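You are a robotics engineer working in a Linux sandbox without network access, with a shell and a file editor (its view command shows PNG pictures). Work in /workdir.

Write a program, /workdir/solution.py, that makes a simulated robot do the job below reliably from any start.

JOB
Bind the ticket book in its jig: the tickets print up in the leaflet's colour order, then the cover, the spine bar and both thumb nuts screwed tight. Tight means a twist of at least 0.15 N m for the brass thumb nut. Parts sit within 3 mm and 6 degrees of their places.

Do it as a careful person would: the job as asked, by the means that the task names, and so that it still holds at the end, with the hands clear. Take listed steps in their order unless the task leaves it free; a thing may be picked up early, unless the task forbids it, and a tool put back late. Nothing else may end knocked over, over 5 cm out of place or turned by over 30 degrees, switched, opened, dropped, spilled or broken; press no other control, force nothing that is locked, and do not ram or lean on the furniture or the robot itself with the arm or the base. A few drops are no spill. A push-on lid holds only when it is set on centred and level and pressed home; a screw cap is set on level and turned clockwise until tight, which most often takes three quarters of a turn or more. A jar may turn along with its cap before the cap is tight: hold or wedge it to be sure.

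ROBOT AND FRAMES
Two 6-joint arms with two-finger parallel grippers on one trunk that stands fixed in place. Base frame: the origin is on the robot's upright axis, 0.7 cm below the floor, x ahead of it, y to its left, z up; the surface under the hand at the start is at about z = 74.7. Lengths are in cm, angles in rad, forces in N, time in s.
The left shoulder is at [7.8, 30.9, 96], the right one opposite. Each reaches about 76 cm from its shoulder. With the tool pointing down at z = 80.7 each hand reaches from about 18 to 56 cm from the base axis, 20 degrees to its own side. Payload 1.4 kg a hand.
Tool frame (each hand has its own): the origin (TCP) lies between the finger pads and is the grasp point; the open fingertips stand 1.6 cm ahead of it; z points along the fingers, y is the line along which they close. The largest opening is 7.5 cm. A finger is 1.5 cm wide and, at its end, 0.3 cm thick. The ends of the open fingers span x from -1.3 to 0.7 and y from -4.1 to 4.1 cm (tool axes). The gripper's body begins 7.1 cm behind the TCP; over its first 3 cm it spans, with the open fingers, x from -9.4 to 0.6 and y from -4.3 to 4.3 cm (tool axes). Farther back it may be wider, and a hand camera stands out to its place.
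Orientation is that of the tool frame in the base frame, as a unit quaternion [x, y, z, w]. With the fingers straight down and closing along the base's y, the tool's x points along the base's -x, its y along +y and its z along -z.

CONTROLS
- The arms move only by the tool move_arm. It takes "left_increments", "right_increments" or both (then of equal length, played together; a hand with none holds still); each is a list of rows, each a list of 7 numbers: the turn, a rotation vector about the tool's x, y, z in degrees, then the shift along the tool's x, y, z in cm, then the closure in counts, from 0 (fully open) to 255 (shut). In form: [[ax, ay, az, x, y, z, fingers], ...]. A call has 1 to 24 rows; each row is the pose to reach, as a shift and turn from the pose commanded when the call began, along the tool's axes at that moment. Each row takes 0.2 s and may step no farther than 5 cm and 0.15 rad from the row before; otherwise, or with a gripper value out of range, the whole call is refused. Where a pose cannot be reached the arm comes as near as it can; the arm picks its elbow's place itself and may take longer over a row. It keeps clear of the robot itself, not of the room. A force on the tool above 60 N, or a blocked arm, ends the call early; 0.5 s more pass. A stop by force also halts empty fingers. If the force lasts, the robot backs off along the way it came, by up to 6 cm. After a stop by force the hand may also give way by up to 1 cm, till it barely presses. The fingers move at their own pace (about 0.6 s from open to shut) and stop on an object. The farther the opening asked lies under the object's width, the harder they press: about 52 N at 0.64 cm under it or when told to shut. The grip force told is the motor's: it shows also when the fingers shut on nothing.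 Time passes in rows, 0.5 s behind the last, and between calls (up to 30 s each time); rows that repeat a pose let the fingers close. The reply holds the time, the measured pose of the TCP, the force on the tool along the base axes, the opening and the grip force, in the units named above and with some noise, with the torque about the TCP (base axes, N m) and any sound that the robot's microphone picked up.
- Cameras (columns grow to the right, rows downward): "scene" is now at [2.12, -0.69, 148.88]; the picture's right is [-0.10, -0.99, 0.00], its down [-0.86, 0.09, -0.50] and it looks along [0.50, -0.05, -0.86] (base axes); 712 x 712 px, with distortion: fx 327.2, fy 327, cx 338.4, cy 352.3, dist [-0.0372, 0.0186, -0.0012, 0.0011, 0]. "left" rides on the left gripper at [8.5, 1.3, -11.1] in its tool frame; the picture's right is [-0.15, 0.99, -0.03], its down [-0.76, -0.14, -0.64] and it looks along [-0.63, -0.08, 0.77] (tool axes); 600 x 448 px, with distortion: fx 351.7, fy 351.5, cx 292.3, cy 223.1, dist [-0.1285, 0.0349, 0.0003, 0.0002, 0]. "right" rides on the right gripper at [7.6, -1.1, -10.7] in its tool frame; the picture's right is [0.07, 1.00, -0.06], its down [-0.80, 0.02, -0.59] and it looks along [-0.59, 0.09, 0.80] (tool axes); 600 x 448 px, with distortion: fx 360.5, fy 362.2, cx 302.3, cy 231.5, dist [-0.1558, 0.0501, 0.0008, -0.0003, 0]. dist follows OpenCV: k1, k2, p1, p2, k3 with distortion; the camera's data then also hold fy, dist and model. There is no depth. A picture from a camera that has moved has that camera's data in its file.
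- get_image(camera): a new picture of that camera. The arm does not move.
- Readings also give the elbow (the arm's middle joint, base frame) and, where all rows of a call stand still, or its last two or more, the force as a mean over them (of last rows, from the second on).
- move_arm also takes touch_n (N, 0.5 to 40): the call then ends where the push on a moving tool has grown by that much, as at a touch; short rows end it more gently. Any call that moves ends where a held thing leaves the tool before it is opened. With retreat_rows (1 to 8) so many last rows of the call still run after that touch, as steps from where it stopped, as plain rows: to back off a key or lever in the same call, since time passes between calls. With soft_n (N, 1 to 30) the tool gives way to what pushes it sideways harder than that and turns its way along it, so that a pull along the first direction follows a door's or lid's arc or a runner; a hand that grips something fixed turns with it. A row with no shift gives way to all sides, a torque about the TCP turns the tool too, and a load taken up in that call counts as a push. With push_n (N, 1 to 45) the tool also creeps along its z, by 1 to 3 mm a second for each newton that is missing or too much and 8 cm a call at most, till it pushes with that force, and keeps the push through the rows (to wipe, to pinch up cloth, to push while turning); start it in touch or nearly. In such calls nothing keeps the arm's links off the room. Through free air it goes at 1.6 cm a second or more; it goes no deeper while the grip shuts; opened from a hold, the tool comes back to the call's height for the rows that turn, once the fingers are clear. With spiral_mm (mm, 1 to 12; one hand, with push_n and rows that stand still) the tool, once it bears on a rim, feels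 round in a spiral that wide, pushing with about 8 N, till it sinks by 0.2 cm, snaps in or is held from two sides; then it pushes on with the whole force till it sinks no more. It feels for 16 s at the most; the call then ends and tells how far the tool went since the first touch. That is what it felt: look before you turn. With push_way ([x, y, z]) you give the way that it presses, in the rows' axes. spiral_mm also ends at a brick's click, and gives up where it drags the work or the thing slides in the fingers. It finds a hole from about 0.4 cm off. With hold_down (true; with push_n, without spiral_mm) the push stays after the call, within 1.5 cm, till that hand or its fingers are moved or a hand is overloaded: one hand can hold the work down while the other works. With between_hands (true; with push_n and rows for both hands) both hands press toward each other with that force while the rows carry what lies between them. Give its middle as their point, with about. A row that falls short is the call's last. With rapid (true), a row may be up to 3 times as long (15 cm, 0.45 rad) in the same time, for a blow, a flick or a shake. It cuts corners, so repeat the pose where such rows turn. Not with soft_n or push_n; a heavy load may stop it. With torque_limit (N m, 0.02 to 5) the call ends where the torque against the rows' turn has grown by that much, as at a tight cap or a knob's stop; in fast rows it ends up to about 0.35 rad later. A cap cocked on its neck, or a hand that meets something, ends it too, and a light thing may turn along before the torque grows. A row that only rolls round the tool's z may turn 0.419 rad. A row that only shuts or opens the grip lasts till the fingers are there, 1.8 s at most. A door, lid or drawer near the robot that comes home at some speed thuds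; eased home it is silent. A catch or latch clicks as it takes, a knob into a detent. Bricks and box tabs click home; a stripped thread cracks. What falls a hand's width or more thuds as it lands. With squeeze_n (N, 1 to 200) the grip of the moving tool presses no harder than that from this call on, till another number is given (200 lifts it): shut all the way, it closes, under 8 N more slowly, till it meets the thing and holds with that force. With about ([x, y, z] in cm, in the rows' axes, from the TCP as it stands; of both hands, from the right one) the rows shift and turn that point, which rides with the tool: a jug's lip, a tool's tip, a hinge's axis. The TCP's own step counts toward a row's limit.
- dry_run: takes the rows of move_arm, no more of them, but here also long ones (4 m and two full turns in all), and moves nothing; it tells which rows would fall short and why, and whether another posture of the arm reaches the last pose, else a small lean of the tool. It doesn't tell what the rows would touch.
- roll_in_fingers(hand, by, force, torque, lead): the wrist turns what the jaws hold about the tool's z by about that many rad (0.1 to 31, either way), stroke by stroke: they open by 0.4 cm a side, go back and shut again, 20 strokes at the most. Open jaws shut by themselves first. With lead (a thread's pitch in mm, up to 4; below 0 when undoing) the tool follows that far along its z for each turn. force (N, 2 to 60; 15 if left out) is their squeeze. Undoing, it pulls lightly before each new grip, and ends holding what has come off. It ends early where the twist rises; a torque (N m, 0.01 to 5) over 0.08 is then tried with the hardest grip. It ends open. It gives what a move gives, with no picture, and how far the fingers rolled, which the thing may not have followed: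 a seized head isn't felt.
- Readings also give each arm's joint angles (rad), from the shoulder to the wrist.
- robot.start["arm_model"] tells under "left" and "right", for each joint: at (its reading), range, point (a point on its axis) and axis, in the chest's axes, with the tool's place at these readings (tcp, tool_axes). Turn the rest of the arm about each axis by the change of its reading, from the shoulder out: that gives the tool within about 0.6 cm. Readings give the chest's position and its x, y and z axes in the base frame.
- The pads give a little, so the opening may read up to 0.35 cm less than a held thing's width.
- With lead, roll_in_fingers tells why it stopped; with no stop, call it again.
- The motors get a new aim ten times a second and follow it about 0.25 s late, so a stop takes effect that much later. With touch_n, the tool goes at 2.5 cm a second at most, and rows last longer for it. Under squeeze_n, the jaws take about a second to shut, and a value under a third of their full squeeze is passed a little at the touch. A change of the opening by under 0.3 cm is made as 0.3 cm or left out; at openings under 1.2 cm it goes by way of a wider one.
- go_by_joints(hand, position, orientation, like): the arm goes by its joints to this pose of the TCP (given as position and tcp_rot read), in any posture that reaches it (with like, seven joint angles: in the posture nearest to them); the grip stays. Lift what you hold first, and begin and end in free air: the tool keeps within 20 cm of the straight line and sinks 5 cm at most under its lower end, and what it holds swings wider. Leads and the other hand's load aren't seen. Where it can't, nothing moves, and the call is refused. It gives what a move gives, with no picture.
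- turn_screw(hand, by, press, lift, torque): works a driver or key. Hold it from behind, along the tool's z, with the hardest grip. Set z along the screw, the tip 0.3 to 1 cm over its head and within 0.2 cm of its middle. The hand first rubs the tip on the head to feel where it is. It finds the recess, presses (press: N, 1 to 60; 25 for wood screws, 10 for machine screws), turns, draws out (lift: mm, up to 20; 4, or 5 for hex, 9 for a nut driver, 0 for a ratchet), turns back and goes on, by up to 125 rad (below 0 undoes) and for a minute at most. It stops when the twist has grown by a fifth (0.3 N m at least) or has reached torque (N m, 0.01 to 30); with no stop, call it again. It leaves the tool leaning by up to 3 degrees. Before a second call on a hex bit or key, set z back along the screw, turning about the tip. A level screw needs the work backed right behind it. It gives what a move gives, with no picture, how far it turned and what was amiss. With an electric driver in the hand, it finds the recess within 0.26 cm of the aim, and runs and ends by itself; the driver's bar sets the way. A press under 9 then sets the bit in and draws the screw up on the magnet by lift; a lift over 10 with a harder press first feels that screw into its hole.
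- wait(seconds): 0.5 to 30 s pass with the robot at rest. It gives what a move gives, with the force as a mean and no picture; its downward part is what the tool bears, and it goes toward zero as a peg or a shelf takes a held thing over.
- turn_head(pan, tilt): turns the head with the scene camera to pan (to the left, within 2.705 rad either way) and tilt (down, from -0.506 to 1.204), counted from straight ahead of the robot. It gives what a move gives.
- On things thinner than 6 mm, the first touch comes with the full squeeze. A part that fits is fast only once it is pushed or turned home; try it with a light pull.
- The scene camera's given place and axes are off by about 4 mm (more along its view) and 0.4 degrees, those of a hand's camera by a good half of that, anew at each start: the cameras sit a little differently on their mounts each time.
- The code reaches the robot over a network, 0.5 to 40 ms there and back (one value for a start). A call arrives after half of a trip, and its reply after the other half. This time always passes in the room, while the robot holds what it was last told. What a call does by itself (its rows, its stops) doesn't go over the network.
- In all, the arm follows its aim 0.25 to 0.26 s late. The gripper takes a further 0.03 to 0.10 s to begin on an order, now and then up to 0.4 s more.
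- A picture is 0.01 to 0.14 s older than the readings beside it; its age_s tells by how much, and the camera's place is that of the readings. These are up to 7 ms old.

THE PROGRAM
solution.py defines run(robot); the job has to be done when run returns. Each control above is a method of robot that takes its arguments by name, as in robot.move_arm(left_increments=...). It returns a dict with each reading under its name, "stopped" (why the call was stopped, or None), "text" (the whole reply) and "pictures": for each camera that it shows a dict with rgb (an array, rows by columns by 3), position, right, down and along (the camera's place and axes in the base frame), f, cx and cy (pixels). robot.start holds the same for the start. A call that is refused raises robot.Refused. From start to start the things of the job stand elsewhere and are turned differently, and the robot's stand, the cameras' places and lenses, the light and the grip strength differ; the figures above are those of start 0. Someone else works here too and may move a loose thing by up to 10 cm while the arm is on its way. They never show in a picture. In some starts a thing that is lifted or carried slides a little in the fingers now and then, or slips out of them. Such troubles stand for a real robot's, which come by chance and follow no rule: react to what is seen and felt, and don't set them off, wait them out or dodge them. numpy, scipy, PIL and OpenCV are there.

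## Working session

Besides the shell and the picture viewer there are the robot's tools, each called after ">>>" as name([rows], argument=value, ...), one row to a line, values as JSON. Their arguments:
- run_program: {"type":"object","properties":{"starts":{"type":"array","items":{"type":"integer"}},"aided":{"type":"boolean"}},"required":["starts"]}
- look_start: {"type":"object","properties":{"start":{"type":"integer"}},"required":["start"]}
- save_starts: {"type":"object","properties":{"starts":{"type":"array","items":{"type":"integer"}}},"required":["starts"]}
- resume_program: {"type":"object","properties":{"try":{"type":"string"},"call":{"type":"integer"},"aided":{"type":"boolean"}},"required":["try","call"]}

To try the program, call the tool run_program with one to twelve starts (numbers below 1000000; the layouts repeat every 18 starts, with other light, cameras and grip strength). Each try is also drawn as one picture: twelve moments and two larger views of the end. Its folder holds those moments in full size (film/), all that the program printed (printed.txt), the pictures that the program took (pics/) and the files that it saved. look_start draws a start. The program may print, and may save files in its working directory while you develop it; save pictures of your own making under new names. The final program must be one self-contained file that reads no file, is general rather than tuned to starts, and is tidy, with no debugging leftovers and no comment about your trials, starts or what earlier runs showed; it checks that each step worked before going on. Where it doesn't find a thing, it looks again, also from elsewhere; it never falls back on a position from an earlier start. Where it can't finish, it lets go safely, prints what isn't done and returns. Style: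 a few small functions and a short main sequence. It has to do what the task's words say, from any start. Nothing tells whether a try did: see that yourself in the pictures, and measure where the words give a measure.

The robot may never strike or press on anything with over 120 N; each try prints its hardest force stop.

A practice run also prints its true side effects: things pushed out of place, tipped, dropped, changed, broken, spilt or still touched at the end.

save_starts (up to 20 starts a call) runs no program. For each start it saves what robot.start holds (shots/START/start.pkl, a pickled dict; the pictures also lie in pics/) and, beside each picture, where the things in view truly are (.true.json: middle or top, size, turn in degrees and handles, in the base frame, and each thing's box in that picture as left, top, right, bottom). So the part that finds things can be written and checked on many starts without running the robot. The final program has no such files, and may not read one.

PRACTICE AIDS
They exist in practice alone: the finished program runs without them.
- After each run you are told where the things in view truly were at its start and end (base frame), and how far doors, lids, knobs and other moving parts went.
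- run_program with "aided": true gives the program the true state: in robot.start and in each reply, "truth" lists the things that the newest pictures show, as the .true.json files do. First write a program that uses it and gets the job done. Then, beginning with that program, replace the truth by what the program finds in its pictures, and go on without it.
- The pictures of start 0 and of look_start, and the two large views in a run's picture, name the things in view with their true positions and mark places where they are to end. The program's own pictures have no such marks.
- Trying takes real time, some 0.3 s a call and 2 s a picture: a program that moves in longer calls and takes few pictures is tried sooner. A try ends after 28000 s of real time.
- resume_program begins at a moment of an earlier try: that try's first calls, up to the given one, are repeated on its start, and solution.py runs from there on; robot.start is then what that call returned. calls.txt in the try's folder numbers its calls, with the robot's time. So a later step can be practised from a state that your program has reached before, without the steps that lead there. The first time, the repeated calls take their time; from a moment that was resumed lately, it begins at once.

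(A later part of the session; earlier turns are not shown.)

```bash
cd /workdir; cat src/30_kin* src/40_board* src/50_parts*
```

```text
# ---------------------------------------------------------------- the arms' geometry

def forward(side, q, with_jacobian=False):
    """The tool's pose for the joint angles q: swing, shoulder, elbow, wrist pitch, wrist yaw, roll."""
    rotation, point, columns = np.eye(3), ARM_BASE * [1, side, 1], []
    for angle, axis, link in zip(q, (2, 1, 1, 1, 0, 2), ARM_LINKS):
        columns.append((point, rotation[:, axis]))
        rotation = rotation @ cv2.Rodrigues(np.eye(3)[axis] * angle)[0]
        point = point + rotation @ link
    pose = frame(rotation @ DOWN, point)
    if not with_jacobian:
        return pose
    points, axes = np.array(columns).transpose(1, 0, 2)
    return pose, np.c_[np.cross(axes, point - points), axes].T


def backward(side, pose):
    """Joint angles for a tool pose, and how many cm of reach are left there."""
    rotation = pose[:3, :3] @ DOWN
    wrist = pose[:3, 3] - rotation @ ARM_LINKS[5] - ARM_BASE * [1, side, 1]
    swing = np.arctan2(wrist[1], wrist[0])
    rest = cv2.Rodrigues(np.array([0, 0, -swing]))[0] @ rotation
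    pitch, yaw, roll = np.arctan2(rest[0, 2], rest[2, 2]), -np.arcsin(rest[1, 2]), np.arctan2(*rest[1, :2])
    out = np.hypot(*wrist[:2]) - ARM_LINKS[0, 0] - ARM_LINKS[3, 2] * np.sin(pitch)
    up = wrist[2] - ARM_LINKS[3, 2] * np.cos(pitch)
    upper, fore, span = ARM_LINKS[1, 2], np.linalg.norm(ARM_LINKS[2]), np.hypot(out, up)
    bend = np.arccos(np.clip((span ** 2 - upper ** 2 - fore ** 2) / (2 * upper * fore), -1, 1))
    shoulder = np.arctan2(out, up) - np.arctan2(fore * np.sin(bend), upper + fore * np.cos(bend))
    elbow = bend - np.arctan2(ARM_LINKS[2, 0], ARM_LINKS[2, 2])
    return np.array([swing, shoulder, elbow, pitch - shoulder - elbow, yaw, roll]), upper + fore - span


def read_joints(reply, hand, side):
    """The joint readings, sharpened by the finer readings of the tool's pose."""
    told = reply[hand + "_joint angles"]
    q = (np.delete(told, 2) - np.array([0, 0, 1, 1, 1, 0]) * np.pi / 2) * [-side, 1, 1, 1, side, side]
    pose, jacobian = forward(side, q, True)
    read = frame(Rot.from_quat(reply[hand + "_tcp_rot"]).as_matrix(), reply[hand + "_position"])
    weight = np.array([0.06, 0.06, 0.06, 0.8, 0.8, 0.8])
    system = np.r_[jacobian * weight[:, None], np.eye(6)]
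    return q + np.linalg.lstsq(system, np.r_[twist_between(pose, read) * weight, np.zeros(6)], rcond=None)[0]


# ---------------------------------------------------------------- the board

class Board:
    """The board's frame, counted in cells of its grid: x away from the robot, y to the left, z up from its top."""

    def __init__(self, x, y, z, yaw, cell):
        self.values = np.array([x, y, z, yaw, cell])
        self.pose, self.cell = frame(turn("z", yaw), (x, y, z)), cell

    def from_base(self, pose):
        local = inverse(self.pose) @ pose
        return frame(local[:3, :3], local[:3, 3] / self.cell)

    def to_base(self, pose):
        return self.pose @ frame(pose[:3, :3], pose[:3, 3] * self.cell)


def floor_under(points):
    return np.where(np.all(abs(points[..., :2]) < BOARD / 2 + 0.3, axis=-1), 0.0, TABLE_TOP)


def in_jig(place):
    return bool(abs(place[0] - 5) < 4 and abs(place[1]) < 7)


def best_on_lattice(score, centre, reach, counts, rounds):
    """The best of a lattice of candidates, which is laid ever finer round the best so far."""
    centre, reach, counts = np.array(centre, float), np.array(reach, float), np.array(counts)
    for _ in range(rounds):
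        axes = [c + r * np.linspace(-1, 1, n) for c, r, n in zip(centre, reach, counts)]
        lattice = np.stack(np.meshgrid(*axes), -1).reshape(-1, len(axes))
        scores = np.concatenate([score(batch) for batch in np.array_split(lattice, len(lattice) // 2000 + 1)])
        centre, reach, counts = lattice[scores.argmax()], 2.6 * reach / np.maximum(counts - 1, 5), np.minimum(counts, 7)
    return centre, scores.max()


def find_board(view):
    """Finds the grey board on the wooden table in a scene picture, or None."""
    view.pose = view.read
    warmth, _, _ = view.from_above(view.log[..., 0] - view.log[..., 2], (50, 0), (60, 100), 0.25, BOARD_HEIGHT)
    t = np.linspace(-0.95, 0.95, 12)
    rim = np.concatenate([np.c_[np.full(12, s), t][:, ::flip] for flip in (1, -1) for s in (1, -1)])
    outward = np.trunc(rim) @ [1, 1j]
    rim = rim * BOARD / 2 @ [1, 1j]

    def contrast(candidates, gap):
        x, y, yaw, cell = candidates.T[..., None]
        outer, inner = (4 * (x + 10 + 1j * (y + 100) + np.exp(1j * np.radians(yaw)) * (rim * cell + g * outward))
                        for g in (gap, -gap))
        outer, inner = (sample(warmth, np.stack([z.imag, z.real], -1)) for z in (outer, inner))
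        return np.clip(outer - inner, -0.1, 0.45).mean(1)

    rough, _ = best_on_lattice(lambda c: contrast(c, 2.2), (45, 0, 0, 0.96), (18, 26, 24, 0.04), (19, 27, 17, 3), 2)
    (x, y, yaw, cell), score = best_on_lattice(lambda c: contrast(c, 0.5), rough, (1.6, 2, 2, 0.04), (9,) * 4, 3)
    return Board(x, y, BOARD_HEIGHT, yaw, cell) if score > 0.15 else None


# ---------------------------------------------------------------- finding parts in pictures

class Part:
    """A part of the book. Its frame lies in the middle of its top face, y along it, x toward its holes."""

    def __init__(self, name, posts, level):
        self.name, self.kind, self.posts, self.level = name, name if name in SIZES else "ticket", posts, level
        self.width, self.length, self.thick, hole_x = SIZES[self.kind]
        self.is_card = self.kind in ("ticket", "cover")
        self.holes = posts - posts.mean(0) + [hole_x, 0, 0]
        self.home = frame(origin=[*(posts[0] - self.holes[0])[:2], level + self.thick])
        self.mouth = self.holes.mean(0) - [0, 0, self.thick]
        self.corners = np.array(list(product((-0.5, 0.5), (-0.5, 0.5), (-1, 0)))) * [self.width, self.length, self.thick]
        self.pose = None
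        along = np.linspace(-1, 1, 28) * (self.length / 2 - 0.4)
        across = [x for x in np.linspace(-1, 1, 14) * (self.width / 2 - 0.3)
                  if self.kind != "ticket" or abs(x - NOTCH_X) > 0.75]
        rim = np.array([p for s in (1, -1) for p in [[s * self.width / 2, y, 0] for y in along]
                        + [[x, s * self.length / 2, 0] for x in across]])
        outward = np.trunc(rim / [self.width, self.length, 1] * 2.001)
        self.rim = np.concatenate([rim] + [hole + circle(16) * HOLE_RADIUS for hole in self.holes])
        self.outward = np.concatenate([outward] + [-circle(16)] * len(self.holes))
        self.on_hole = np.arange(len(self.rim)) >= len(rim)
        self.plain = np.array([[hole_x, y, 0] for y in along if abs(abs(y) - POSTS[1, 1]) > 0.6])

    def distance(self, points):
        """How far points, given in the part's frame, lie outside its outline."""
        if self.kind == "nut":
            return np.hypot(points[..., 0], points[..., 1]) - self.width / 2
        return np.maximum(abs(points[..., 0]) - self.width / 2, abs(points[..., 1]) - self.length / 2)

    def twins(self, pose):
        """The poses that come to the same for this part."""
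        step = 360 if self.is_card else 20 if self.kind == "nut" and tilt_of(pose) < 1 else 180
        return [pose @ frame(turn("z", angle)) for angle in range(0, 360, step)]


def circle(count):
    angles = np.linspace(0, 2 * np.pi, count, endpoint=False)
    return np.c_[np.cos(angles), np.sin(angles), 0 * angles]


def describe_colour(relative):
    """Hue (degrees), saturation and brightness of log colours taken relative to a grey."""
    a, b = relative @ np.array([2, -1, -1]) / 6 ** 0.5, relative @ np.array([0, 1, -1]) / 2 ** 0.5
    return np.stack([np.degrees(np.arctan2(b, a)), np.hypot(a, b), relative.mean(-1)], -1)


def colour_gap(colours, wanted):
    hue = (colours[..., 0] - wanted[0] + 180) % 360 - 180
    saturation = np.log((colours[..., 1] + 0.02) / wanted[1])
    return np.hypot(hue / (8 + 2.5 / wanted[1]), saturation / 0.45)


def ramp(values, low, high):
    return np.clip((values - low) / (high - low), 0, 1)


def silhouette(view, part, pose):
    """The points of a part's outline as this camera sees it, and how sharply each can be told."""
    eye = apply(inverse(pose), view.pose[:3, 3])
    foot = part.rim - [0, 0, part.thick]
    side = np.linalg.norm(np.cross(unit(part.rim - eye), unit(foot - eye)), axis=1) * view.lens[0, 0]
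    side *= np.maximum((unit((eye - part.rim) * [1, 1, 0]) * part.outward).sum(1), 0) * ~part.on_hole
    if part.thick > 0.5:
        return np.where(side[:, None] > 0, foot, part.rim), np.where(side > 0, 0.5, 1.0)
    return part.rim, 1 / (1 + (side / 1.5) ** 2)


def find_edges(view, part, pose, points, reach):
    """Looks across each outline point for the place where the part's colour ends."""
    pixels = view.project(apply(pose, points))
    along = unit(view.project(apply(pose, points + 0.01 * np.cross(part.outward, [0, 0, 1]))) - pixels)
    normals = np.c_[along[:, 1], -along[:, 0]]
    steps = np.arange(-reach - 3, reach + 8.1, 0.5)
    lines = pixels[:, None] + steps[:, None] * normals[:, None]
    profile = np.mean([sample(view.rgb, lines + shift * along[:, None]) for shift in (-1, 0, 1)], 0)
    plain = view.project(apply(pose, part.plain))
    plain = plain[view.sees(plain)] if view.sees(plain).any() else plain
    off = np.log(profile + 8) - np.median(sample(view.log, plain), 0)
    alike = 1 / (1 + (np.linalg.norm(chroma(off), axis=2) / 0.12) ** 2)
    change = np.linalg.norm(profile[:, 4:] - profile[:, :-4], axis=2)
    if part.thick > 0.5:
        tint_change = 150 * np.linalg.norm(chroma(off[:, 4:] - off[:, :-4]), axis=2)
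        change = np.where(part.on_hole[:, None], change, np.hypot(0.3 * change, tint_change))
    # A printed line has the same colour on both sides; an edge has not.
    differs = ramp(np.linalg.norm(off[:, 22:] - off[:, :-22], axis=2), 0.03, 0.25)
    ends = np.where(part.on_hole[:, None], 1.0, (1.2 - np.maximum(alike[:, 12:-10], alike[:, 22:])) * (differs + 0.1))
    merit = np.sqrt(change[:, 4:-14]) * alike[:, 1:-21] * ends / (1 + 0.5 * (steps[6:-16] / reach) ** 2)
    window = merit.argmax(1)[:, None] + np.arange(9)
    peak = np.take_along_axis(change, window, 1)
    mass = np.maximum(peak - 0.6 * peak.max(1, keepdims=True), 1e-6)
    found = pixels + normals * ((steps[2:-2][window] * mass).sum(1) / mass.sum(1))[:, None]
    inside, ends = (np.take_along_axis(values, window[:, :1], 1)[:, 0] for values in (alike, ends))
    clear = ramp(peak.max(1), 5, 16) * ramp(inside, 0.05, 0.3) * ramp(ends, 0.15, 0.5)
    return found, normals, view.sees(pixels, 4), clear


def fit_part(view, part, guess, freedom, reaches=(9, 5, 3, 2)):
    """Fits a part's pose to a picture. `freedom` bounds each shift and turn along the part's own axes.

    Gives the pose and, for each outline point, 1 where it lies on an edge, 0 where not, NaN where hidden."""
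    state, spread = np.zeros(7), np.r_[freedom, 0.3]

    def posed(values):
        return guess @ nudged(np.eye(4), values[:6])

    for reach in reaches:
        points, sharp = silhouette(view, part, posed(state))
        found, normals, seen, clear = find_edges(view, part, posed(state), points, reach)

        def misfit(values):
            return ((view.project(apply(posed(values), points)) - found) * normals).sum(1) + values[6]

        slopes = np.array([misfit(state + 1e-4 * e) - misfit(state) for e in np.eye(7)]).T * 1e4
        for width in (reach, reach / 2, reach / 3, reach / 4):
            error = misfit(state)
            weight = seen * clear * sharp / (1 + (error / width) ** 2)
            state += np.linalg.lstsq(np.r_[slopes * weight[:, None], np.diag(1 / spread)],
                                     -np.r_[error * weight, state / spread], rcond=None)[0]
    view.fit = dict(found=found, error=misfit(state), weight=weight, bias=state[6])  # DEV
    return posed(state), np.where(seen, (abs(misfit(state)) * sharp < 1.0) & (clear > 0.3), np.nan)


def support(agreement):
    """The share of the visible outline points that lie on an edge; small where few are visible."""
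    return np.nansum(agreement) / max(np.isfinite(agreement).sum(), 0.35 * len(agreement))
```

```bash
cd /workdir; cat src/55_find* src/60_arm*
```

```text
def brassiness(view):
    relative = blur(view.log, 0.7) - view.board_colour
    return (relative @ np.float32([0.55, 0.2, -0.75])).astype(np.float32)


def likeness(view, part):
    """How like the part each pixel is in colour."""
    if part.kind == "nut":
        return np.clip(brassiness(view), 0, 1.2)
    colours = describe_colour(blur(view.log, 0.8) - view.board_colour)
    dark = ramp(-colours[..., 2], -0.45, -0.1) if part.kind == "bar" else 1
    return (dark * ramp(-colour_gap(colours, COLOURS[part.name]), -1.9, -0.6)).astype(np.float32)


def sightings(view, part, heights=(0.7,), count=3, step=0.25):
    """The likeliest poses of a part in a picture, by its colour and outline, each with a score."""
    like, found = likeness(view, part), []
    span = np.arange(-round((part.length / 2 + 1.5) / step), round((part.length / 2 + 1.5) / step) + 1) * step
    patch = np.stack(np.meshgrid(span, span, [0], indexing="ij"), -1)[:, :, 0]
    for height in heights:
        values, points, seen = view.from_above(like, (0, 0), BOARD / 2 + 9, step, height)
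        layers = np.dstack([values * seen, seen]).astype(np.float32)
        for yaw in range(0, 1 if part.kind == "nut" else 180, 10):
            local = patch @ turn("z", yaw)
            outside = part.distance(local)
            label = (part.kind == "cover") & np.all(abs(local) < [0.7, 3.8, 1], -1)
            inner, outer = (cv2.filter2D(layers, -1, zone / zone.sum(), borderType=cv2.BORDER_CONSTANT)
                            for zone in ((outside < -0.1) & ~label, (abs(outside - 0.7) < 0.35) | label))
            score = inner[..., 0] / np.maximum(inner[..., 1], 0.6) - outer[..., 0] / np.maximum(outer[..., 1], 0.1)
            for _ in range(count + 3):
                best = np.unravel_index(score.argmax(), score.shape)
                found.append((score[best], frame(turn("z", yaw), points[best])))
                cv2.circle(score, (int(best[1]), int(best[0])), int(2.5 / step), -1, -1)
    kept = []
    for score, pose in sorted(found, key=lambda item: -item[0]):
        apart = all(np.linalg.norm(pose[:2, 3] - other[:2, 3]) > 0.3 * part.length + 1 for _, other in kept)
        if score > 0.12 and apart and not (part.kind == "nut" and near_a_post(view, pose[:3, 3])):
            kept.append((score, pose))
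    return kept[:count]


def near_a_post(view, point):
    """Whether the line of sight to a point passes the top of a post, where brass is no loose nut."""
    eye = view.pose[:3, 3]
    return np.linalg.norm(np.cross(POSTS - eye, unit(point - eye)), axis=1).min() < 1.0


def looks_right(view, part, pose):
    """Whether the thing at a pose has this part's colour and, if it is the cover, its pale label."""
    middle = np.array([[x, y, 0] for x in (-1.6, -0.8, 0.1) for y in np.linspace(-3.8, 3.8, 20)])
    colours = []
    for points in (part.plain, middle):
        pixels = view.project(apply(pose, points))
        if view.sees(pixels).sum() < 4:
            return False
        colours.append(describe_colour(np.median(sample(view.log, pixels[view.sees(pixels)]), 0) - view.board_colour))
    gaps = {name: colour_gap(colours[0], COLOURS[name]) for name in (TICKETS if part.kind == "ticket" else [part.name])}
    labelled = colours[1][1] < 0.6 * colours[0][1] and colours[1][2] > colours[0][2] + 0.1
    view.colours = colours  # DEV
    return min(gaps, key=gaps.get) == part.name and gaps[part.name] < 2.5 and (
        not part.is_card or labelled == (part.kind == "cover"))


def recognise(view, part, guess):
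    """The pose of a card or the bar near a rough guess, or None; lying flat on something, if it may be."""
    def fit(start, freedom, reaches, bonus):
        pose, agreement = fit_part(view, part, start, freedom, reaches)
        return support(agreement) + 0.5 * support(agreement[part.on_hole]) + bonus, pose

    levels = [floor_under(guess[:3, 3])] + [RAIL_TOP] * part.is_card + [part.level] * in_jig(guess[:3, 3])
    places = [view.on_level(view.project(guess[:3, 3]), level + part.thick)[0] for level in levels]
    fits = [fit(frame(turn("z", yaw_of(guess) + half), place), FLAT, (16, 10, 6, 3, 2), 0.1)
            for place in places for half in (0, 180)[:1 + part.is_card]]
    fits += [fit(start, [1, 1, 1, 0.2, 0.2 if part.is_card else 0.003, 0.2], reaches, 0)
             for start in (max(fits, key=first)[1], guess, guess @ frame(turn("z", 180)))
             for reaches in ((8, 4, 2), (26, 18, 12, 7, 4, 2))]
    score, pose = max(fits, key=first)
    view.fits = np.array([f[0] for f in fits]), pose  # DEV
    return pose if score > 0.95 and looks_right(view, part, pose) else None


def nut_outline(view, centres, axes):
    """For nuts with these middles and axes: pixels round each outline, and the way out there."""
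    sight = unit(centres[0] - view.pose[:3, 3])
    across = unit(np.cross(sight, view.pose[:3, 1]))
    outward = circle(24) @ [across, np.cross(sight, across), sight]
    along = (axes @ outward.T)[..., None]
    points = (centres[:, None] + 0.77 * unit(outward - along * axes[:, None])
              + 0.4 * np.tanh(12 * along) * axes[:, None] + 0.1 * outward)
    return view.project(points), view.project(centres[0] + outward) - view.project(centres[0])


def fit_nut(views, guess, reach, counts):
    """Fits a nut's middle, tilt and way of tilt to its outline; gives its pose and how clear the outline is."""
    images = [brassiness(view) for view in views]

    def clearness(candidates, gap):
        tilt, way = np.radians(candidates[:, 3:].T)
        axes, total = np.c_[np.sin(tilt) * np.sin(way), -np.sin(tilt) * np.cos(way), np.cos(tilt)], 0
        for view, image in zip(views, images):
            pixels, outward = nut_outline(view, candidates[:, :3], axes)
            fall = sample(image, pixels - gap * outward) - sample(image, pixels + gap * outward)
            total += np.tanh(fall / 0.35).mean(1) / len(views)
        return total

    tilt = np.degrees(np.arctan2(guess[2, 1], guess[2, 2]))
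    values = np.r_[apply(guess, [0, 0, -0.5]), tilt, np.degrees(np.arctan2(guess[1, 0], guess[0, 0]))]
    values, _ = best_on_lattice(lambda c: clearness(c, 0.22), values, reach, counts, 2)
    values, score = best_on_lattice(lambda c: clearness(c, 0.09), values, np.minimum(reach, [0.15] * 3 + [12, 20]),
                                    np.minimum(counts, 5), 3)
    return frame(turn("z", values[4]) @ turn("x", values[3]), values[:3]) @ frame(origin=[0, 0, 0.5]), score


# ---------------------------------------------------------------- the leaflet

def leaflet_pixels(view, stances, spots):
    """Pixels of spots on the leaflet (cm to the right and up) for stances: its foot, yaw and lean."""
    yaw, lean = np.radians(stances[:, 3:].T)
    right = np.c_[np.sin(yaw), -np.cos(yaw), 0 * yaw]
    up = np.c_[np.cos(yaw) * np.sin(lean), np.sin(yaw) * np.sin(lean), np.cos(lean)]
    return view.project(stances[:, None, :3] + spots[:, :1] * right[:, None] + spots[:, 1:] * up[:, None])


def read_leaflet(view, board):
    """The ticket colours in the order of the leaflet's panels, and its pose in the base frame; or None."""
    view.pose = view.read
    panels = np.array([[8.05 * (i % 5 - 2), 22.4 - 8.5 * (i // 5)] for i in range(1, 9)])
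    steps = np.array([[-2, 0.4, -1, 2.3], [2, -0.4, 2, 1.6], [-2, -1.8, -2.5, -3.7], [2, -2.6, 4, -1],
                      [-2.3, 0.3, -4.1, 0.6], [2.2, -0.4, 3.9, 0.3]])
    drawings = np.array([[-8, 5, -11, 6], [0, 4, 3, 3], [-4, 4, -7, 1.5], [-4, 6, 0, 8.3], [6, 5, 3.3, 5],
                         [18, 3, 20.4, 3], [18, 7, 17, 8.7], [-16, 21, -16, 24.5], [16.3, 14.4, 16.3, 16]])
    pairs = np.concatenate([np.tile(panel, 2) + steps for panel in panels] + [drawings] * 3)
    paper = blur(view.log, 0.7).min(2)

    def contrast(stances):
        inked, blank = (sample(paper, leaflet_pixels(view, stances, spots)) for spots in (pairs[:, :2], pairs[:, 2:]))
        return np.tanh((blank - inked) / 0.4).mean(1)

    start = [*board.to_base(frame(origin=(24, 0, 1)))[:3, 3], board.values[3], 33]
    stance, _ = best_on_lattice(contrast, start, (12, 26, 0, 24, 0), (21, 45, 1, 13, 1), 2)
    stance, score = best_on_lattice(contrast, stance, (1.5, 1, 2, 2, 6), (5,) * 5, 3)
    costs = []
    for panel in panels[:len(TICKETS)]:
        ticket, blank = (np.median(sample(view.log, leaflet_pixels(view, stance[None], panel + spots))[0], 0)
                         for spots in (np.linspace([-2, 0.5], [2, -0.3], 9), np.linspace([-2, 2.4], [2, 1.8], 9)))
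        costs.append([colour_gap(describe_colour(ticket - blank), colour) for colour in TICKETS.values()])
        DEV.setdefault("leaf", []).append(describe_colour(ticket - blank))  # DEV
    dev("leaflet", stance, round(score, 2), np.min(costs, 1))  # DEV
    panel, ticket = linear_sum_assignment(np.square(costs))
    if score < 0.7 or np.array(costs)[panel, ticket].max() > 2:
        return None
    return [list(TICKETS)[i] for i in ticket], frame(turn("z", stance[3]) @ turn("y", stance[4]), stance[:3])


# ---------------------------------------------------------------- moving and looking with one arm

class Trouble(Exception):
    """A step has not worked."""


def finger_outline(opening):
    """The outlines of the two fingers in the tool frame."""
    return [(FINGER + [0, opening / 2, 0]) * [1, sign, 1] for sign in (1, -1)]


class Arm:
    """One arm. Poses handed in and out are true tool poses in the board's frame."""

    def __init__(self, robot, hand, board):
        self.robot, self.hand, self.board = robot, hand, board
        self.side = 1 if hand == "left" else -1
        self.note(robot.start)
        self.command = forward(self.side, self.q)
        self.closure = 0
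        self.mount = None
        self.offsets, self.residue = np.zeros(6), np.zeros(6)
        self.kicks = KICKS.copy()

    def note(self, reply):
        self.reply = reply
        self.q = read_joints(reply, self.hand, self.side)
        self.opening = reply[self.hand + "_grip_width"]

    def true_pose(self, q, offsets):
        sag = -SAG * forward(self.side, q, True)[1][2]
        return forward(self.side, q + offsets + sag)

    def tool(self, q=None):
        return nudged(self.board.from_base(self.true_pose(self.q if q is None else q, self.offsets)), self.residue)

    def joints_for(self, pose):
        q = backward(self.side, self.board.to_base(nudged(pose, -self.residue)))[0] - self.offsets
        return q + SAG * forward(self.side, q, True)[1][2]

    def rest(self):
        """Makes the place where the arm stands its commanded pose, from which all rows are counted."""
        self.command = forward(self.side, self.q)
        try:
            self.note(self.robot.go_by_joints(hand=self.hand, position=self.command[:3, 3].tolist(),
                                              orientation=Rot.from_matrix(self.command[:3, :3]).as_quat().tolist(),
                                              like=self.reply[self.hand + "_joint angles"]))
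        except self.robot.Refused as refusal:
            print(f"The {self.hand} arm keeps its commanded pose: {refusal}")

    def play(self, path, **options):
        """Plays joint positions, one a row; a row that is too long is split. Tells whether it got through."""
        poses = [self.command]
        for q in path:
            step = twist_between(poses[-1], forward(self.side, q))
            count = int(max(np.linalg.norm(step[:3]) / 4.8, np.linalg.norm(step[3:]) / 0.148)) + 1
            poses += [nudged(poses[-1], step * (i + 1) / count) for i in range(count)]
        for begin in range(1, len(poses), 24):
            steps = [inverse(self.command) @ pose for pose in poses[begin:begin + 24]]
            rows = [np.r_[Rot.from_matrix(step[:3, :3]).as_rotvec(degrees=True), step[:3, 3]].tolist()
                    + [self.closure] for step in steps]
            reply = self.robot.move_arm(**{self.hand + "_increments": rows}, **options)
            self.note(reply)
            self.command = poses[begin:begin + 24][-1]
            if reply["stopped"]:
                dev("stopped", reply["stopped"], reply[self.hand + "_contact_force"], reply[self.hand + "_torque"])  # DEV
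                self.rest()
                if not options:
                    raise Trouble(reply["stopped"])
                return False
        return True

    def glide(self, *poses, stride=3.8):
        """Goes through poses by the joints, so that neither the hand nor what it holds sinks between them."""
        path = [self.q]
        for pose in poses:
            start, goal = path[-1], self.joints_for(pose)
            ends = [forward(self.side, q) for q in (start, goal)]
            step = twist_between(*ends)
            count = int(max(np.linalg.norm(step[:3]) / stride, np.linalg.norm(step[3:]) / 0.13)) + 1
            for share in np.arange(1, count + 1) / count:
                q = start + share * (goal - start)
                pose, jacobian = forward(self.side, q, True)
                dip = 6 * min(np.linalg.norm(pose[2, :3] - end[2, :3]) for end in ends)
                q[1] += max(ends[0][2, 3] + share * step[2] + dip - pose[2, 3], 0) / jacobian[2, 1]
                path.append(q)
        self.play(path[1:] + path[-1:])
        if abs(path[-1] - self.q).max() > 0.06:
            dev("  resync", (path[-1] - self.q) * 1000)  # DEV
            self.rest()

    def travel(self, pose):
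        """Goes up, across and down to a pose."""
        start, end = (within_reach(self, raised(p, TRAVEL_HEIGHT)) for p in (self.tool(), pose))
        self.glide(start, end, pose)

    def follow(self, poses, **options):
        """Keeps closely to a run of poses, one a row, by leading each joint as far as its friction holds it back."""
        path = np.array([self.q] + [self.joints_for(pose) for pose in poses])
        rows = path[1:] + FRICTION * np.clip(np.diff(path, axis=0) / 0.002, -1, 1)
        return self.play([*rows, rows[-1], path[-1]], **options)

    def lift(self):
        """Draws the hand straight up, clear of what is beside the fingers."""
        self.follow([within_reach(self, shifted(self.tool(), z=rise)) for rise in (0.3, 0.7, 1.2, 1.8, 2.5, 3.2)])

    def slopes(self, point=(0, 0, 0)):
        """How a point that is given in the tool's frame shifts and turns with each joint."""
        slopes = np.kron(np.eye(2), self.board.pose[:3, :3].T) @ forward(self.side, self.q, True)[1]
        slopes[:3] = slopes[:3] / self.board.cell + np.cross(slopes[3:].T, self.tool()[:3, :3] @ point).T
        return slopes

    def kick(self, step, free=True):
        """Moves joints by a small step: a brief overshoot of the command gets each past its friction."""
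        before, way = self.q, np.sign(step)
        slots = (way > 0).astype(int), np.arange(6)
        push = np.minimum(abs(step) * KICK_GAIN, abs(step) + 0.015) + self.kicks[slots]
        self.play([before + way * push, before + step])
        dev_kick(self, step, way * push, self.q - before)  # DEV
        short = np.clip(way * (before + step - self.q), -0.005, 0.005) * free / (1 + abs(step) / 0.01)
        self.kicks[slots] = np.clip(self.kicks[slots] + short, 0.4 * KICKS[slots], 2.2 * KICKS[slots])

    def settle(self, pose, slack, tries=8, free=True):
        """Brings the tool to within `slack` of a nearby pose; the last bit with as few joints as will do."""
        for _ in range(tries):
            error = twist_between(self.tool(), pose)
            rows = int(abs(error / ROUGH).max() / 1.3)
            if np.all(abs(error) < slack):
                return
            if rows > 1:
                self.follow([nudged(self.tool(), error * (row + 1) / rows) for row in range(rows)])
                continue
            slopes = self.slopes() / slack[:, None]
            for joints in ([3, 4, 5], [2, 3, 4, 5], [1, 3, 4, 5], [0, 3, 4, 5], [1, 2, 3, 4, 5], list(range(6))):
                step = np.zeros(6)
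                step[joints] = np.linalg.lstsq(slopes[:, joints], error / slack, rcond=None)[0]
                if abs(error / slack - slopes @ step).max() < 0.8:
                    break
            self.kick(step * (abs(slopes * step).max(0) > 0.25), free)
        if tries == 8: dev("  UNSETTLED", deg(twist_between(self.tool(), pose)))  # DEV

    def grip(self, opening, squeeze=SQUEEZE):
        if opening and abs(opening - self.opening) < 0.1:
            return
        self.closure = int(round(255 * np.clip(1 - opening / 7.5, 0, 1)))
        rows = [[0, 0, 0, 0, 0, 0, self.closure]] * 3
        self.note(self.robot.move_arm(**{self.hand + "_increments": rows}, squeeze_n=squeeze))

    def camera_in_tool(self):
        return frame(self.mount[:3, :3], self.mount[:3, 3] / self.board.cell)

    def snap(self):
        return View(self.robot.get_image(camera=self.hand)["pictures"][self.hand])

    def hide_gripper(self, view):
        """Marks the pixels that show the gripper itself."""
        view.pose = self.mount
        mask = np.zeros(view.free.shape, np.uint8)
        body = np.array([[0.7, y, z] for z, way in ((-7.0, 1), (-9.5, -1)) for y in way * np.linspace(-6, 6, 13)])
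        for outline in finger_outline(self.opening) + [body]:
            cv2.fillPoly(mask, [np.round(view.project(outline)).astype(np.int32)], 1)
        view.free = cv2.dilate(mask, np.ones((9, 9))) == 0

    def look(self):
        """A picture from this hand, placed by the grid; it also corrects where the tool is taken to be."""
        view = self.snap()
        self.hide_gripper(view)
        expected = view.pose = self.tool() @ self.camera_in_tool()
        view.placed = locate_on_grid(view, 0.6) and np.all(abs(twist_between(expected, view.pose)) < SURPRISE)
        if view.placed:
            modelled = self.board.from_base(self.true_pose(self.q, self.offsets))
            self.residue = twist_between(modelled, view.pose @ inverse(self.camera_in_tool()))
        else:
            view.pose = expected
        dev_view(self, view, expected)  # DEV
        return view


# ---------------------------------------------------------------- calibration

def mount_by_fingers(views, mount):
    """Corrects the camera's place on the hand by where the open fingers show in its pictures."""
    points, ways = [], []
    for outline in finger_outline(7.5):
        for start, end, count in zip(outline[1:], outline[2:], (24, 8, 2, 2, 8, 12, 24)):
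            points += [start + (end - start) * (i + 0.5) / count for i in range(count)]
            ways += [end - start] * count
    view, points = views[0], np.array(points)
    view.pose = mount
    across = unit(view.project(points + 0.01 * np.array(ways)) - view.project(points))[:, ::-1] * [1, -1]
    images = [blur(v.rgb.astype(np.float32), 0.6) for v in views]

    def contrast(shifts):
        pixels = view.project(points + shifts[:, None])
        return sum(np.sqrt(np.linalg.norm(sample(image, pixels + across) - sample(image, pixels - across), axis=2))
                   for image in images).mean(1)

    shift, _ = best_on_lattice(contrast, (0, 0, 0), (0.7, 0.45, 0.8), (15, 13, 15), 3)
    return frame(mount[:3, :3], mount[:3, 3] - shift)


def match_overview(view, overview):
    """The grid repeats every five cells: moves view.pose to where the picture agrees best with the overview."""
    colourful = [np.minimum(np.linalg.norm(chroma(blur(v.log, 1.0) - v.board_colour), axis=2), 0.4)
                 for v in (view, overview)]
    values, points, seen = view.from_above(colourful[0], (0, 0), BOARD / 2 + 3, 0.5, 0.8)
    shifts = [np.array([x, y, 0]) for x in (0, -5, 5) for y in (0, -5, 5)]
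    errors = [np.mean(abs(values[seen] - sample(colourful[1], overview.project(points[seen] + shift))))
              for shift in shifts]
    view.pose = frame(view.pose[:3, :3], view.pose[:3, 3] + shifts[np.argmin(errors)])


def hand_pose(place, yaw, lean=0.0, tip=0.0):
    """A tool pose with the fingers down, turned by yaw, leant about their closing line and tipped across it."""
    return frame(turn("z", yaw) @ turn("x", tip) @ turn("y", lean) @ DOWN, place)


def within_reach(arm, pose):
    """The pose, drawn in toward the arm's shoulder as far as it has to be."""
    shoulder = arm.board.from_base(frame(origin=ARM_BASE * [1, arm.side, 1]))[:3, 3]
    way = unit((shoulder - pose[:3, 3])[:2])
    nearer = (shifted(pose, *(way * step)) for step in np.arange(0, 30, 0.4))
    return next((p for p in nearer if backward(arm.side, arm.board.to_base(p))[1] > 0.5), pose)


def park(arm):
    """Takes the hand up and aside, out of the way of the other arm and of the scene camera."""
    home = arm.board.from_base(frame(DOWN, (24, 0.7 * arm.board.values[1] + 37 * arm.side, 96)))
    if np.linalg.norm(twist_between(arm.tool(), home)[:3]) > 3:
        arm.travel(home)


def raised(pose, height):
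    return frame(pose[:3, :3], (*pose[:2, 3], max(pose[2, 3], height)))


def survey(arm, overview):
    """Looks at the arm's half of the board from several poses; gives joint readings and the views placed."""
    shots = []
    for x, y, z, yaw, lean in SURVEY:
        arm.glide(within_reach(arm, hand_pose((x, arm.side * y, z), -arm.side * yaw, lean)))
        arm.play([arm.q])
        shots.append((arm.q, arm.snap()))
    park(arm)
    mounts = np.array([inverse(forward(arm.side, q)) @ view.read for q, view in shots])
    mount = frame(Rot.from_matrix(mounts[:, :3, :3]).mean().as_matrix(), mounts[:, :3, 3].mean(0))
    arm.mount = mount_by_fingers([view for _, view in shots], mount)
    placed = []
    for q, view in shots:
        arm.hide_gripper(view)
        view.pose = arm.tool(q) @ arm.camera_in_tool()
        if locate_on_grid(view, 2.0):
            match_overview(view, overview)
            placed.append((q, view))
    if len(placed) < 2:
        raise Trouble(f"the {arm.hand} camera can't make out the board's grid")
    return placed


def calibrate(arms, surveys):
    """Fits the board's pose and size and each joint's zero error to the surveys."""
    guess = arms[0].board.values

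    def misfit(values):
        board, errors = Board(*values[:5]), []
        for arm, shots, offsets in zip(arms, surveys, values[5:].reshape(2, 6)):
            errors += [twist_between(board.from_base(arm.true_pose(q, offsets) @ arm.mount), view.pose)
                       for q, view in shots]
        return np.r_[np.ravel(errors / np.repeat([0.11, 0.004], 3)), values[5:] / 0.03,
                     (values[:5] - guess) / [0.8, 0.7, 0.8, 0.6, 0.015]]

    fit = least_squares(misfit, np.r_[guess, np.zeros(12)], loss="soft_l1", f_scale=2, x_scale="jac")
    dev("calibrated", fit.x[:4], round(fit.x[4], 4), [len(s) for s in surveys], "rms", fit.fun[:-17].std().round(2), abs(fit.fun).max().round(1))  # DEV
    for arm, offsets in zip(arms, fit.x[5:].reshape(2, 6)):
        arm.board, arm.offsets = Board(*fit.x[:5]), offsets
```

```bash
cd /workdir; cat src/70_bench* src/80_plan*
```

```text
# ---------------------------------------------------------------- the workplace

class Bench:
    """The robot at its work: both arms, the board, the leaflet, the latest overview and what is held."""

    def __init__(self, robot):
        self.robot = robot
        self.overview = self.order = self.leaflet = self.hold = None
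        self.board = find_board(View(robot.start["pictures"]["scene"])) or Board(45, 0, BOARD_HEIGHT, 0, 1)
        self.arms = [Arm(robot, hand, self.board) for hand in ("left", "right")]

    def take(self, arm):
        """Parks every arm but this one."""
        for other in self.arms:
            if other is not arm:
                park(other)

    def look(self):
        """A picture of the whole board, with the hands out of the way."""
        self.take(None)
        self.overview = View(self.robot.get_image(camera="scene")["pictures"]["scene"])
        return self.place_overview()

    def place_overview(self):
        self.overview.pose = self.board.from_base(self.overview.read)
        self.overview.bare, self.overview.board_colour = board_pixels(self.overview)
        return self.overview

    def get_ready(self):
        """Finds the board, reads the leaflet and calibrates the arms."""
        for head in (None, (0, 0.9), (0.3, 0.75), (-0.3, 0.75)):
            if head:
                self.robot.turn_head(pan=head[0], tilt=head[1])
            board = find_board(self.look())
            leaflet = board and read_leaflet(self.overview, board)
            if leaflet:
                break
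        else:
            raise Trouble("the board and its leaflet can't be made out")
        self.board, (self.order, self.leaflet) = board, leaflet
        for arm in self.arms:
            arm.board = board
        calibrate(self.arms, [survey(arm, self.place_overview()) for arm in self.arms])

    def strain(self, arm, pose):
        """A cost of a tool pose: 0 where it is easy, infinite where it is out of reach or the hand would touch."""
        points = apply(pose, HAND / arm.board.cell)
        over_jig = np.all(abs(points[:, :2] - POSTS.mean(0)[:2]) < [6, 9], axis=1)
        in_base = apply(arm.board.pose, points * arm.board.cell)
        gaps = np.r_[points[:, 2] - np.where(over_jig, POSTS[0, 2] + 1, JIG_WALL + 0.5),
                     in_base[:, 0] - np.where(in_base[:, 2] > 88, 12, 16),
                     -apply(inverse(self.leaflet), in_base)[:, 0] - 1.5]
        q, reach = backward(arm.side, arm.board.to_base(pose))
        q = q - arm.offsets
        room = min(gaps.min(), reach - 0.3, 20 * np.min(q - JOINT_RANGE[0]), 20 * np.min(JOINT_RANGE[1] - q))
        return np.inf if room < 0.05 else 3 * max(1 - room, 0) ** 2 + 0.1 * abs(q[5])


def bearing(arm, place):
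    """The yaw at which the hand's camera faces away from the arm's shoulder."""
    way = place - arm.board.from_base(frame(origin=ARM_BASE * [1, arm.side, 1]))[:3, 3]
    return np.degrees(np.arctan2(way[1], way[0]))


def scout(bench, place, aside=0.0, distance=21.0):
    """A hand camera's view of a place, from as nearly above as the nearer arm can get."""
    arm = bench.arms[int(bench.board.to_base(frame(origin=place))[1, 3] < 0)]
    camera = arm.camera_in_tool()
    aim = frame(origin=-apply(camera, distance * unit(np.array([0, -0.2, 1]))))
    poses = [raised(hand_pose(place, bearing(arm, place), lean, aside) @ aim, TRAVEL_HEIGHT)
             for lean in (22, 30, 10, 0, -10, -20)]
    pose = next((p for p in poses if bench.strain(arm, p) < 1), poses[-1])
    bench.take(arm)
    arm.grip(7.5)
    arm.travel(within_reach(arm, pose))
    return arm.look()


def measure(view, part, guess):
    """The pose of a part that should be lying near a guess, or None."""
    if part.kind == "nut":
        pose, score = fit_nut([view], guess, (1.2, 1.2, 0, 0, 0), (13, 13, 1, 1, 1))
        dev("  nut measured", pose[:3, 3], round(score, 2))  # DEV
        return pose if score > 0.4 else None
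    pose = recognise(view, part, guess)
    if pose is None or view.fits[0].max() < 1.5: dev("  measured", part.name, view.fits[0], dev_pose(view.fits[1]), pose is not None or getattr(view, "colours", 0))  # DEV
    dev_mark(part, view.fits[1] if pose is None else pose)  # DEV
    return pose


def measure_nut(bench, view, guess):
    """A nut's pose from two views, which also tell its height and whether it lies flat; or None."""
    views = [view, scout(bench, guess[:3, 3], aside=28, distance=19)]
    guess = shifted(guess, z=0.3)
    flat, flat_score = fit_nut(views, guess, (1.2, 1.2, 2, 0, 0), (13, 13, 13, 1, 1))
    free, free_score = fit_nut(views, flat @ frame(turn("x", 45), [0, -0.35, -0.15]), (0.3, 0.3, 0.6, 45, 165),
                               (3, 3, 3, 7, 12))
    dev("  nut flat", flat[:3, 3], round(flat_score, 2), "free", dev_pose(free), round(free_score, 2))  # DEV
    if max(flat_score, free_score) < 0.45:
        return None
    sunk = floor_under(flat[:3, 3]) + 1 - flat[2, 3]
    return shifted(flat, z=sunk * (abs(sunk) < 0.4)) if flat_score > free_score - 0.06 else free


def find(bench, part):
    """Looks for a part where it last was, where the overview suggests it, and then all over the board."""
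    def places():
        if part.pose is not None:
            yield part.pose[:3, 3]
        for _, pose in sightings(bench.look(), part):
            yield pose[:3, 3]
        for y, x in product((0, 17, 34, -17, -34), (-12, 0, 13)):
            yield np.array([x, y, 0.0])

    for place in places():
        view = scout(bench, place)
        for score, guess in sightings(view, part, (0.7,) if part.kind == "nut" else (0.7, part.level + 0.8), 2):
            dev("  sighted", part.name, round(score, 2), dev_pose(guess))  # DEV
            if score < 0.3:
                break
            if np.linalg.norm(guess[:2, 3] - place[:2]) > 5:
                view, place = scout(bench, guess[:3, 3]), guess[:3, 3]
            part.pose = measure_nut(bench, view, guess) if part.kind == "nut" else measure(view, part, guess)
            if part.pose is not None:
                return view
    raise Trouble(f"the {part.name} is nowhere to be seen")


# ---------------------------------------------------------------- choosing a hand and a grasp

# A grasp closes across a part's width, `shift` from its middle, with the camera toward one end (`way`).
# For a far part the jaws may be askew, so that they turn it as they close, and tipped outward.
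Grasp = namedtuple("Grasp", "arm way lean shift skew tip", defaults=(0, 0, 0))
Move = namedtuple("Move", "cost grasp start goal final")


def opening_for(part, grasp):
    """How wide the jaws open to take a part, in cm."""
    skew = np.radians(abs(grasp.skew))
    return min(part.width * grasp.arm.board.cell / np.cos(skew) + 1.2 * np.tan(skew) + (1.1 if grasp.tip else 1.9), 7.5)


def fingertips(arm, tool, opening):
    return apply(tool, np.concatenate([outline[3:6] for outline in finger_outline(opening)]) / arm.board.cell)


def grip_depth(part, pose, grasp):
    """How far the fingertips go below the middle of a part; farthest for a card that has air under its edges."""
    edges = apply(pose, [[side * part.width / 2, grasp.shift, -part.thick / 2] for side in (1, -1)])
    below = part.thick / 2 - 0.22
    if part.is_card:
        below = np.ptp(edges[:, 2]) / 2 + (0.6 if edges[:, 2].min() < RAIL_TOP + 0.2 else 0.1)
    return min(below + 0.02 * abs(grasp.tip), edges[:, 2].mean() - floor_under(edges).max() - 0.12)


def grasp_pose(part, pose, grasp):
    """The tool pose that takes a part."""
    centre, depth = apply(pose, [0, grasp.shift, -part.thick / 2]), grip_depth(part, pose, grasp)
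    across = np.degrees(np.arctan2(pose[1, 0], pose[0, 0]))
    tool = hand_pose((0, 0, 0), across + grasp.way + grasp.skew, grasp.lean, grasp.tip)
    tips = fingertips(grasp.arm, tool, opening_for(part, grasp))
    pad = apply(tool, [-0.012 * max(grasp.lean, 0) - 0.1, 0, FINGER[3, 2] / grasp.arm.board.cell - 0.7 * depth])
    return shifted(tool, *(centre - [pad[0], pad[1], depth + tips[:, 2].min()]))


def gripped(part, pose, grasp):
    """The part's pose in the tool's frame, once the jaws have closed on it."""
    pivot = frame(origin=(0, grasp.shift, 0))
    return inverse(grasp_pose(part, pose, grasp)) @ pose @ pivot @ frame(turn("z", grasp.skew)) @ inverse(pivot)


def clutter(view, points):
    """The share of the points that don't show bare board behind them."""
    pixels = view.project(points)
    return np.mean(np.where(view.sees(pixels), 1 - sample(view.bare, pixels), 0.3))


def take_cost(bench, part, pose, grasp, view=None):
    """The cost of taking a part with a grasp, and which of its twin poses that is for."""
    options = []
    for twin in part.twins(pose):
        cost = bench.strain(grasp.arm, grasp_pose(part, twin, grasp)) + abs(grasp.skew) / 12 + abs(grasp.tip) / 3
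        if view is not None and cost < np.inf:
            beside = [[side * (part.width / 2 + gap), grasp.shift + y, 0]
                      for side in (1, -1) for gap in (0.6, 1.0, 1.4) for y in (-1, -0.5, 0, 0.5, 1)]
            cost += 6 * clutter(view, apply(twin, beside))
        options.append((cost, twin))
    return min(options, key=first)


def finish(bench, part, arm, held):
    """The cost of bringing a held part onto the posts, and the part's pose as it meets them.

    Where the arm is too short for a level part, the part goes on with its near edge hanging a little."""
    options = []
    for hang in {"nut": (0,), "bar": (0, 2, 4, 6)}.get(part.kind, (0, 2, 4, 6, 8, 10, 13)):
        pose = frame(turn("y", -hang), part.posts.mean(0)) @ frame(origin=-part.mouth)
        for twin in part.twins(pose):
            ends = [twin, twin @ frame(turn("z", -FIRST_TURN))] if part.kind == "nut" else [twin]
            strain = max(bench.strain(arm, shifted(end, z=0.3) @ inverse(held)) for end in ends)
            options.append(((hang / 3) ** 1.5 + strain, twin))
    return min(options, key=first)


def lay_down(bench, part, arm, held, spot):
    """The cost of laying a held part down on a spot, as level as the hand can, and the part's pose then."""
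    options = []
    for twin, tilt in product(part.twins(spot), (0, 12, -12, 25, -25, 38, -38)):
        if not options or tilt ** 2 / 60 < min(cost for cost, _ in options):
            pose = twin @ frame(turn("x", tilt))
            tips = fingertips(arm, pose @ inverse(held), part.width + 1)
            rise = max(spot[2, 3] - part.thick - apply(pose, part.corners)[:, 2].min(), 0.1 - tips[:, 2].min())
            pose = shifted(pose, z=rise + 0.08)
            options.append((tilt ** 2 / 60 + bench.strain(arm, pose @ inverse(held)), pose))
    return min(options, key=first)


def stopovers(bench, part):
    """Poses in which a part can be laid down to be gripped anew, each with a cost."""
    options = []
    if part.is_card and abs(part.pose[2, 3] - RAIL_TOP - part.thick) < 0.01:
        options += [(2 + abs(yaw) / 30, frame(turn("z", half + yaw), part.pose[:3, 3]))
                    for half in (0, 180) for yaw in range(-24, 25, 8)]
    xs, ys = (np.linspace(-1, 1, count) * (size / 2 + 1.3) for count, size in ((7, part.width), (13, part.length)))
    footprint = np.array([[x, y, 0.3] for x in xs for y in ys])
    spots = []
    for x, y, yaw in product(range(-13, -1, 2), range(-12, 13, 3), (0,) if part.kind == "nut" else range(0, 180, 30)):
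        pose = frame(turn("z", yaw), (x, y, part.thick))
        points = apply(pose, footprint)
        others = points[part.distance(apply(inverse(part.pose), points)) > 1] if part.pose[2, 3] < 0.9 else points
        spots.append((4 + 60 * clutter(bench.overview, others) + np.hypot(x + 6, y) / 15, pose))
    for cost, pose in sorted(spots, key=lambda spot: spot[0])[:12 if part.kind == "nut" else 40]:
        options += [(cost, pose @ frame(turn("z", half))) for half in ((0, 180) if part.is_card else (0,))]
    return sorted(options, key=first)


def best_move(bench, part, view, grasps, plain):
    """The cheapest move with one of these grasps: onto the posts, or to a stopover for a plain grasp."""
    def finish_cost(pose, grasp):
        cost, _ = finish(bench, part, grasp.arm, gripped(part, pose, grasp))
        return cost + ((grasp.lean - 5) / 22) ** 2 + abs(grasp.shift) / 2.5

    finishes = {grasp: finish_cost(frame(origin=(0, 20, 1)), grasp) for grasp in plain}
    takes = {grasp: take_cost(bench, part, part.pose, grasp, view) for grasp in grasps}
    crooked = np.inf if tilt_of(part.pose) > 4 or in_jig(part.pose[:3, 3]) else 0
    best = min((Move(cost + finishes.get(grasp, np.inf) + crooked, grasp, start, None, True)
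                for grasp, (cost, start) in takes.items()), key=first)
    firsts = sorted(((cost + ((grasp.lean - 5) / 35) ** 2 + abs(grasp.shift) / 4, grasp, start)
                     for grasp, (cost, start) in takes.items()), key=first)
    for cost, spot in stopovers(bench, part):
        if cost + firsts[0][0] + min(finishes.values()) >= best.cost:
            break
        cost += min(take_cost(bench, part, spot, grasp)[0] + rest for grasp, rest in finishes.items() if rest < np.inf)
        for take, grasp, start in firsts:
            if cost + take < best.cost:
                give, _ = lay_down(bench, part, grasp.arm, gripped(part, start, grasp), spot)
                best = min(best, Move(cost + take + give, grasp, start, spot, False), key=first)
    return best


def plan(bench, part, view):
    """The best next move for a part; far-reaching grasps are weighed only where no plain one will do."""
    is_nut, ways = part.kind == "nut", (90, -90) if part.is_card else (90,)
    plain = [Grasp(*choice) for choice in product(bench.arms, ways, LEANS, (0,) if is_nut else (0, 1.6, -1.6))]
    move = best_move(bench, part, view, plain, plain)
    if move.cost > 12:
        shifts, skews = ((0,), (0,)) if is_nut else ((0, 2.5, -2.5), (0, 10, -10, 20, -20, 30, -30))
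        tips = (0, 4, -4) if part.is_card else (0, 6, -6, 11, -11, 16, -16)
        far = [Grasp(*choice) for choice in product(bench.arms, ways, (15, 25, 31, -31, -38), shifts, skews, tips)]
        move = best_move(bench, part, view, plain + far, plain)
    if move.cost == np.inf:
        raise Trouble(f"no hand can bring the {part.name} to the posts")
    dev("plan", part.name, round(move.cost, 1), move.grasp.arm.hand, move.grasp[1:], "from", dev_pose(move.start), "to", move.final or dev_pose(move.goal))  # DEV
    return move


def turning_plan(bench, nut):
    """The grasp that turns a nut on its post farthest in one stroke, and the yaws of that stroke."""
    options = []
    for grasp in (Grasp(arm, 90, lean) for arm in bench.arms for lean in (0, 12, 24, -12, -24, -34, -44)):
        yaws = bearing(grasp.arm, nut.posts[0]) - grasp.way + np.arange(112.5, -113, -7.5)
        easy = [bench.strain(grasp.arm, grasp_pose(nut, nut.home @ frame(turn("z", yaw)), grasp)) < 0.4 for yaw in yaws]
        runs = np.split(yaws, np.flatnonzero(np.logical_not(easy)))
        stroke = max(runs, key=len)[1:]
        stroke = stroke[max(len(stroke) - STROKE_ROWS, 0) // 2:][:STROKE_ROWS]
        options.append((len(stroke) - abs(grasp.lean) / 8, grasp, stroke))
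    return max(options, key=first)[1:]
```

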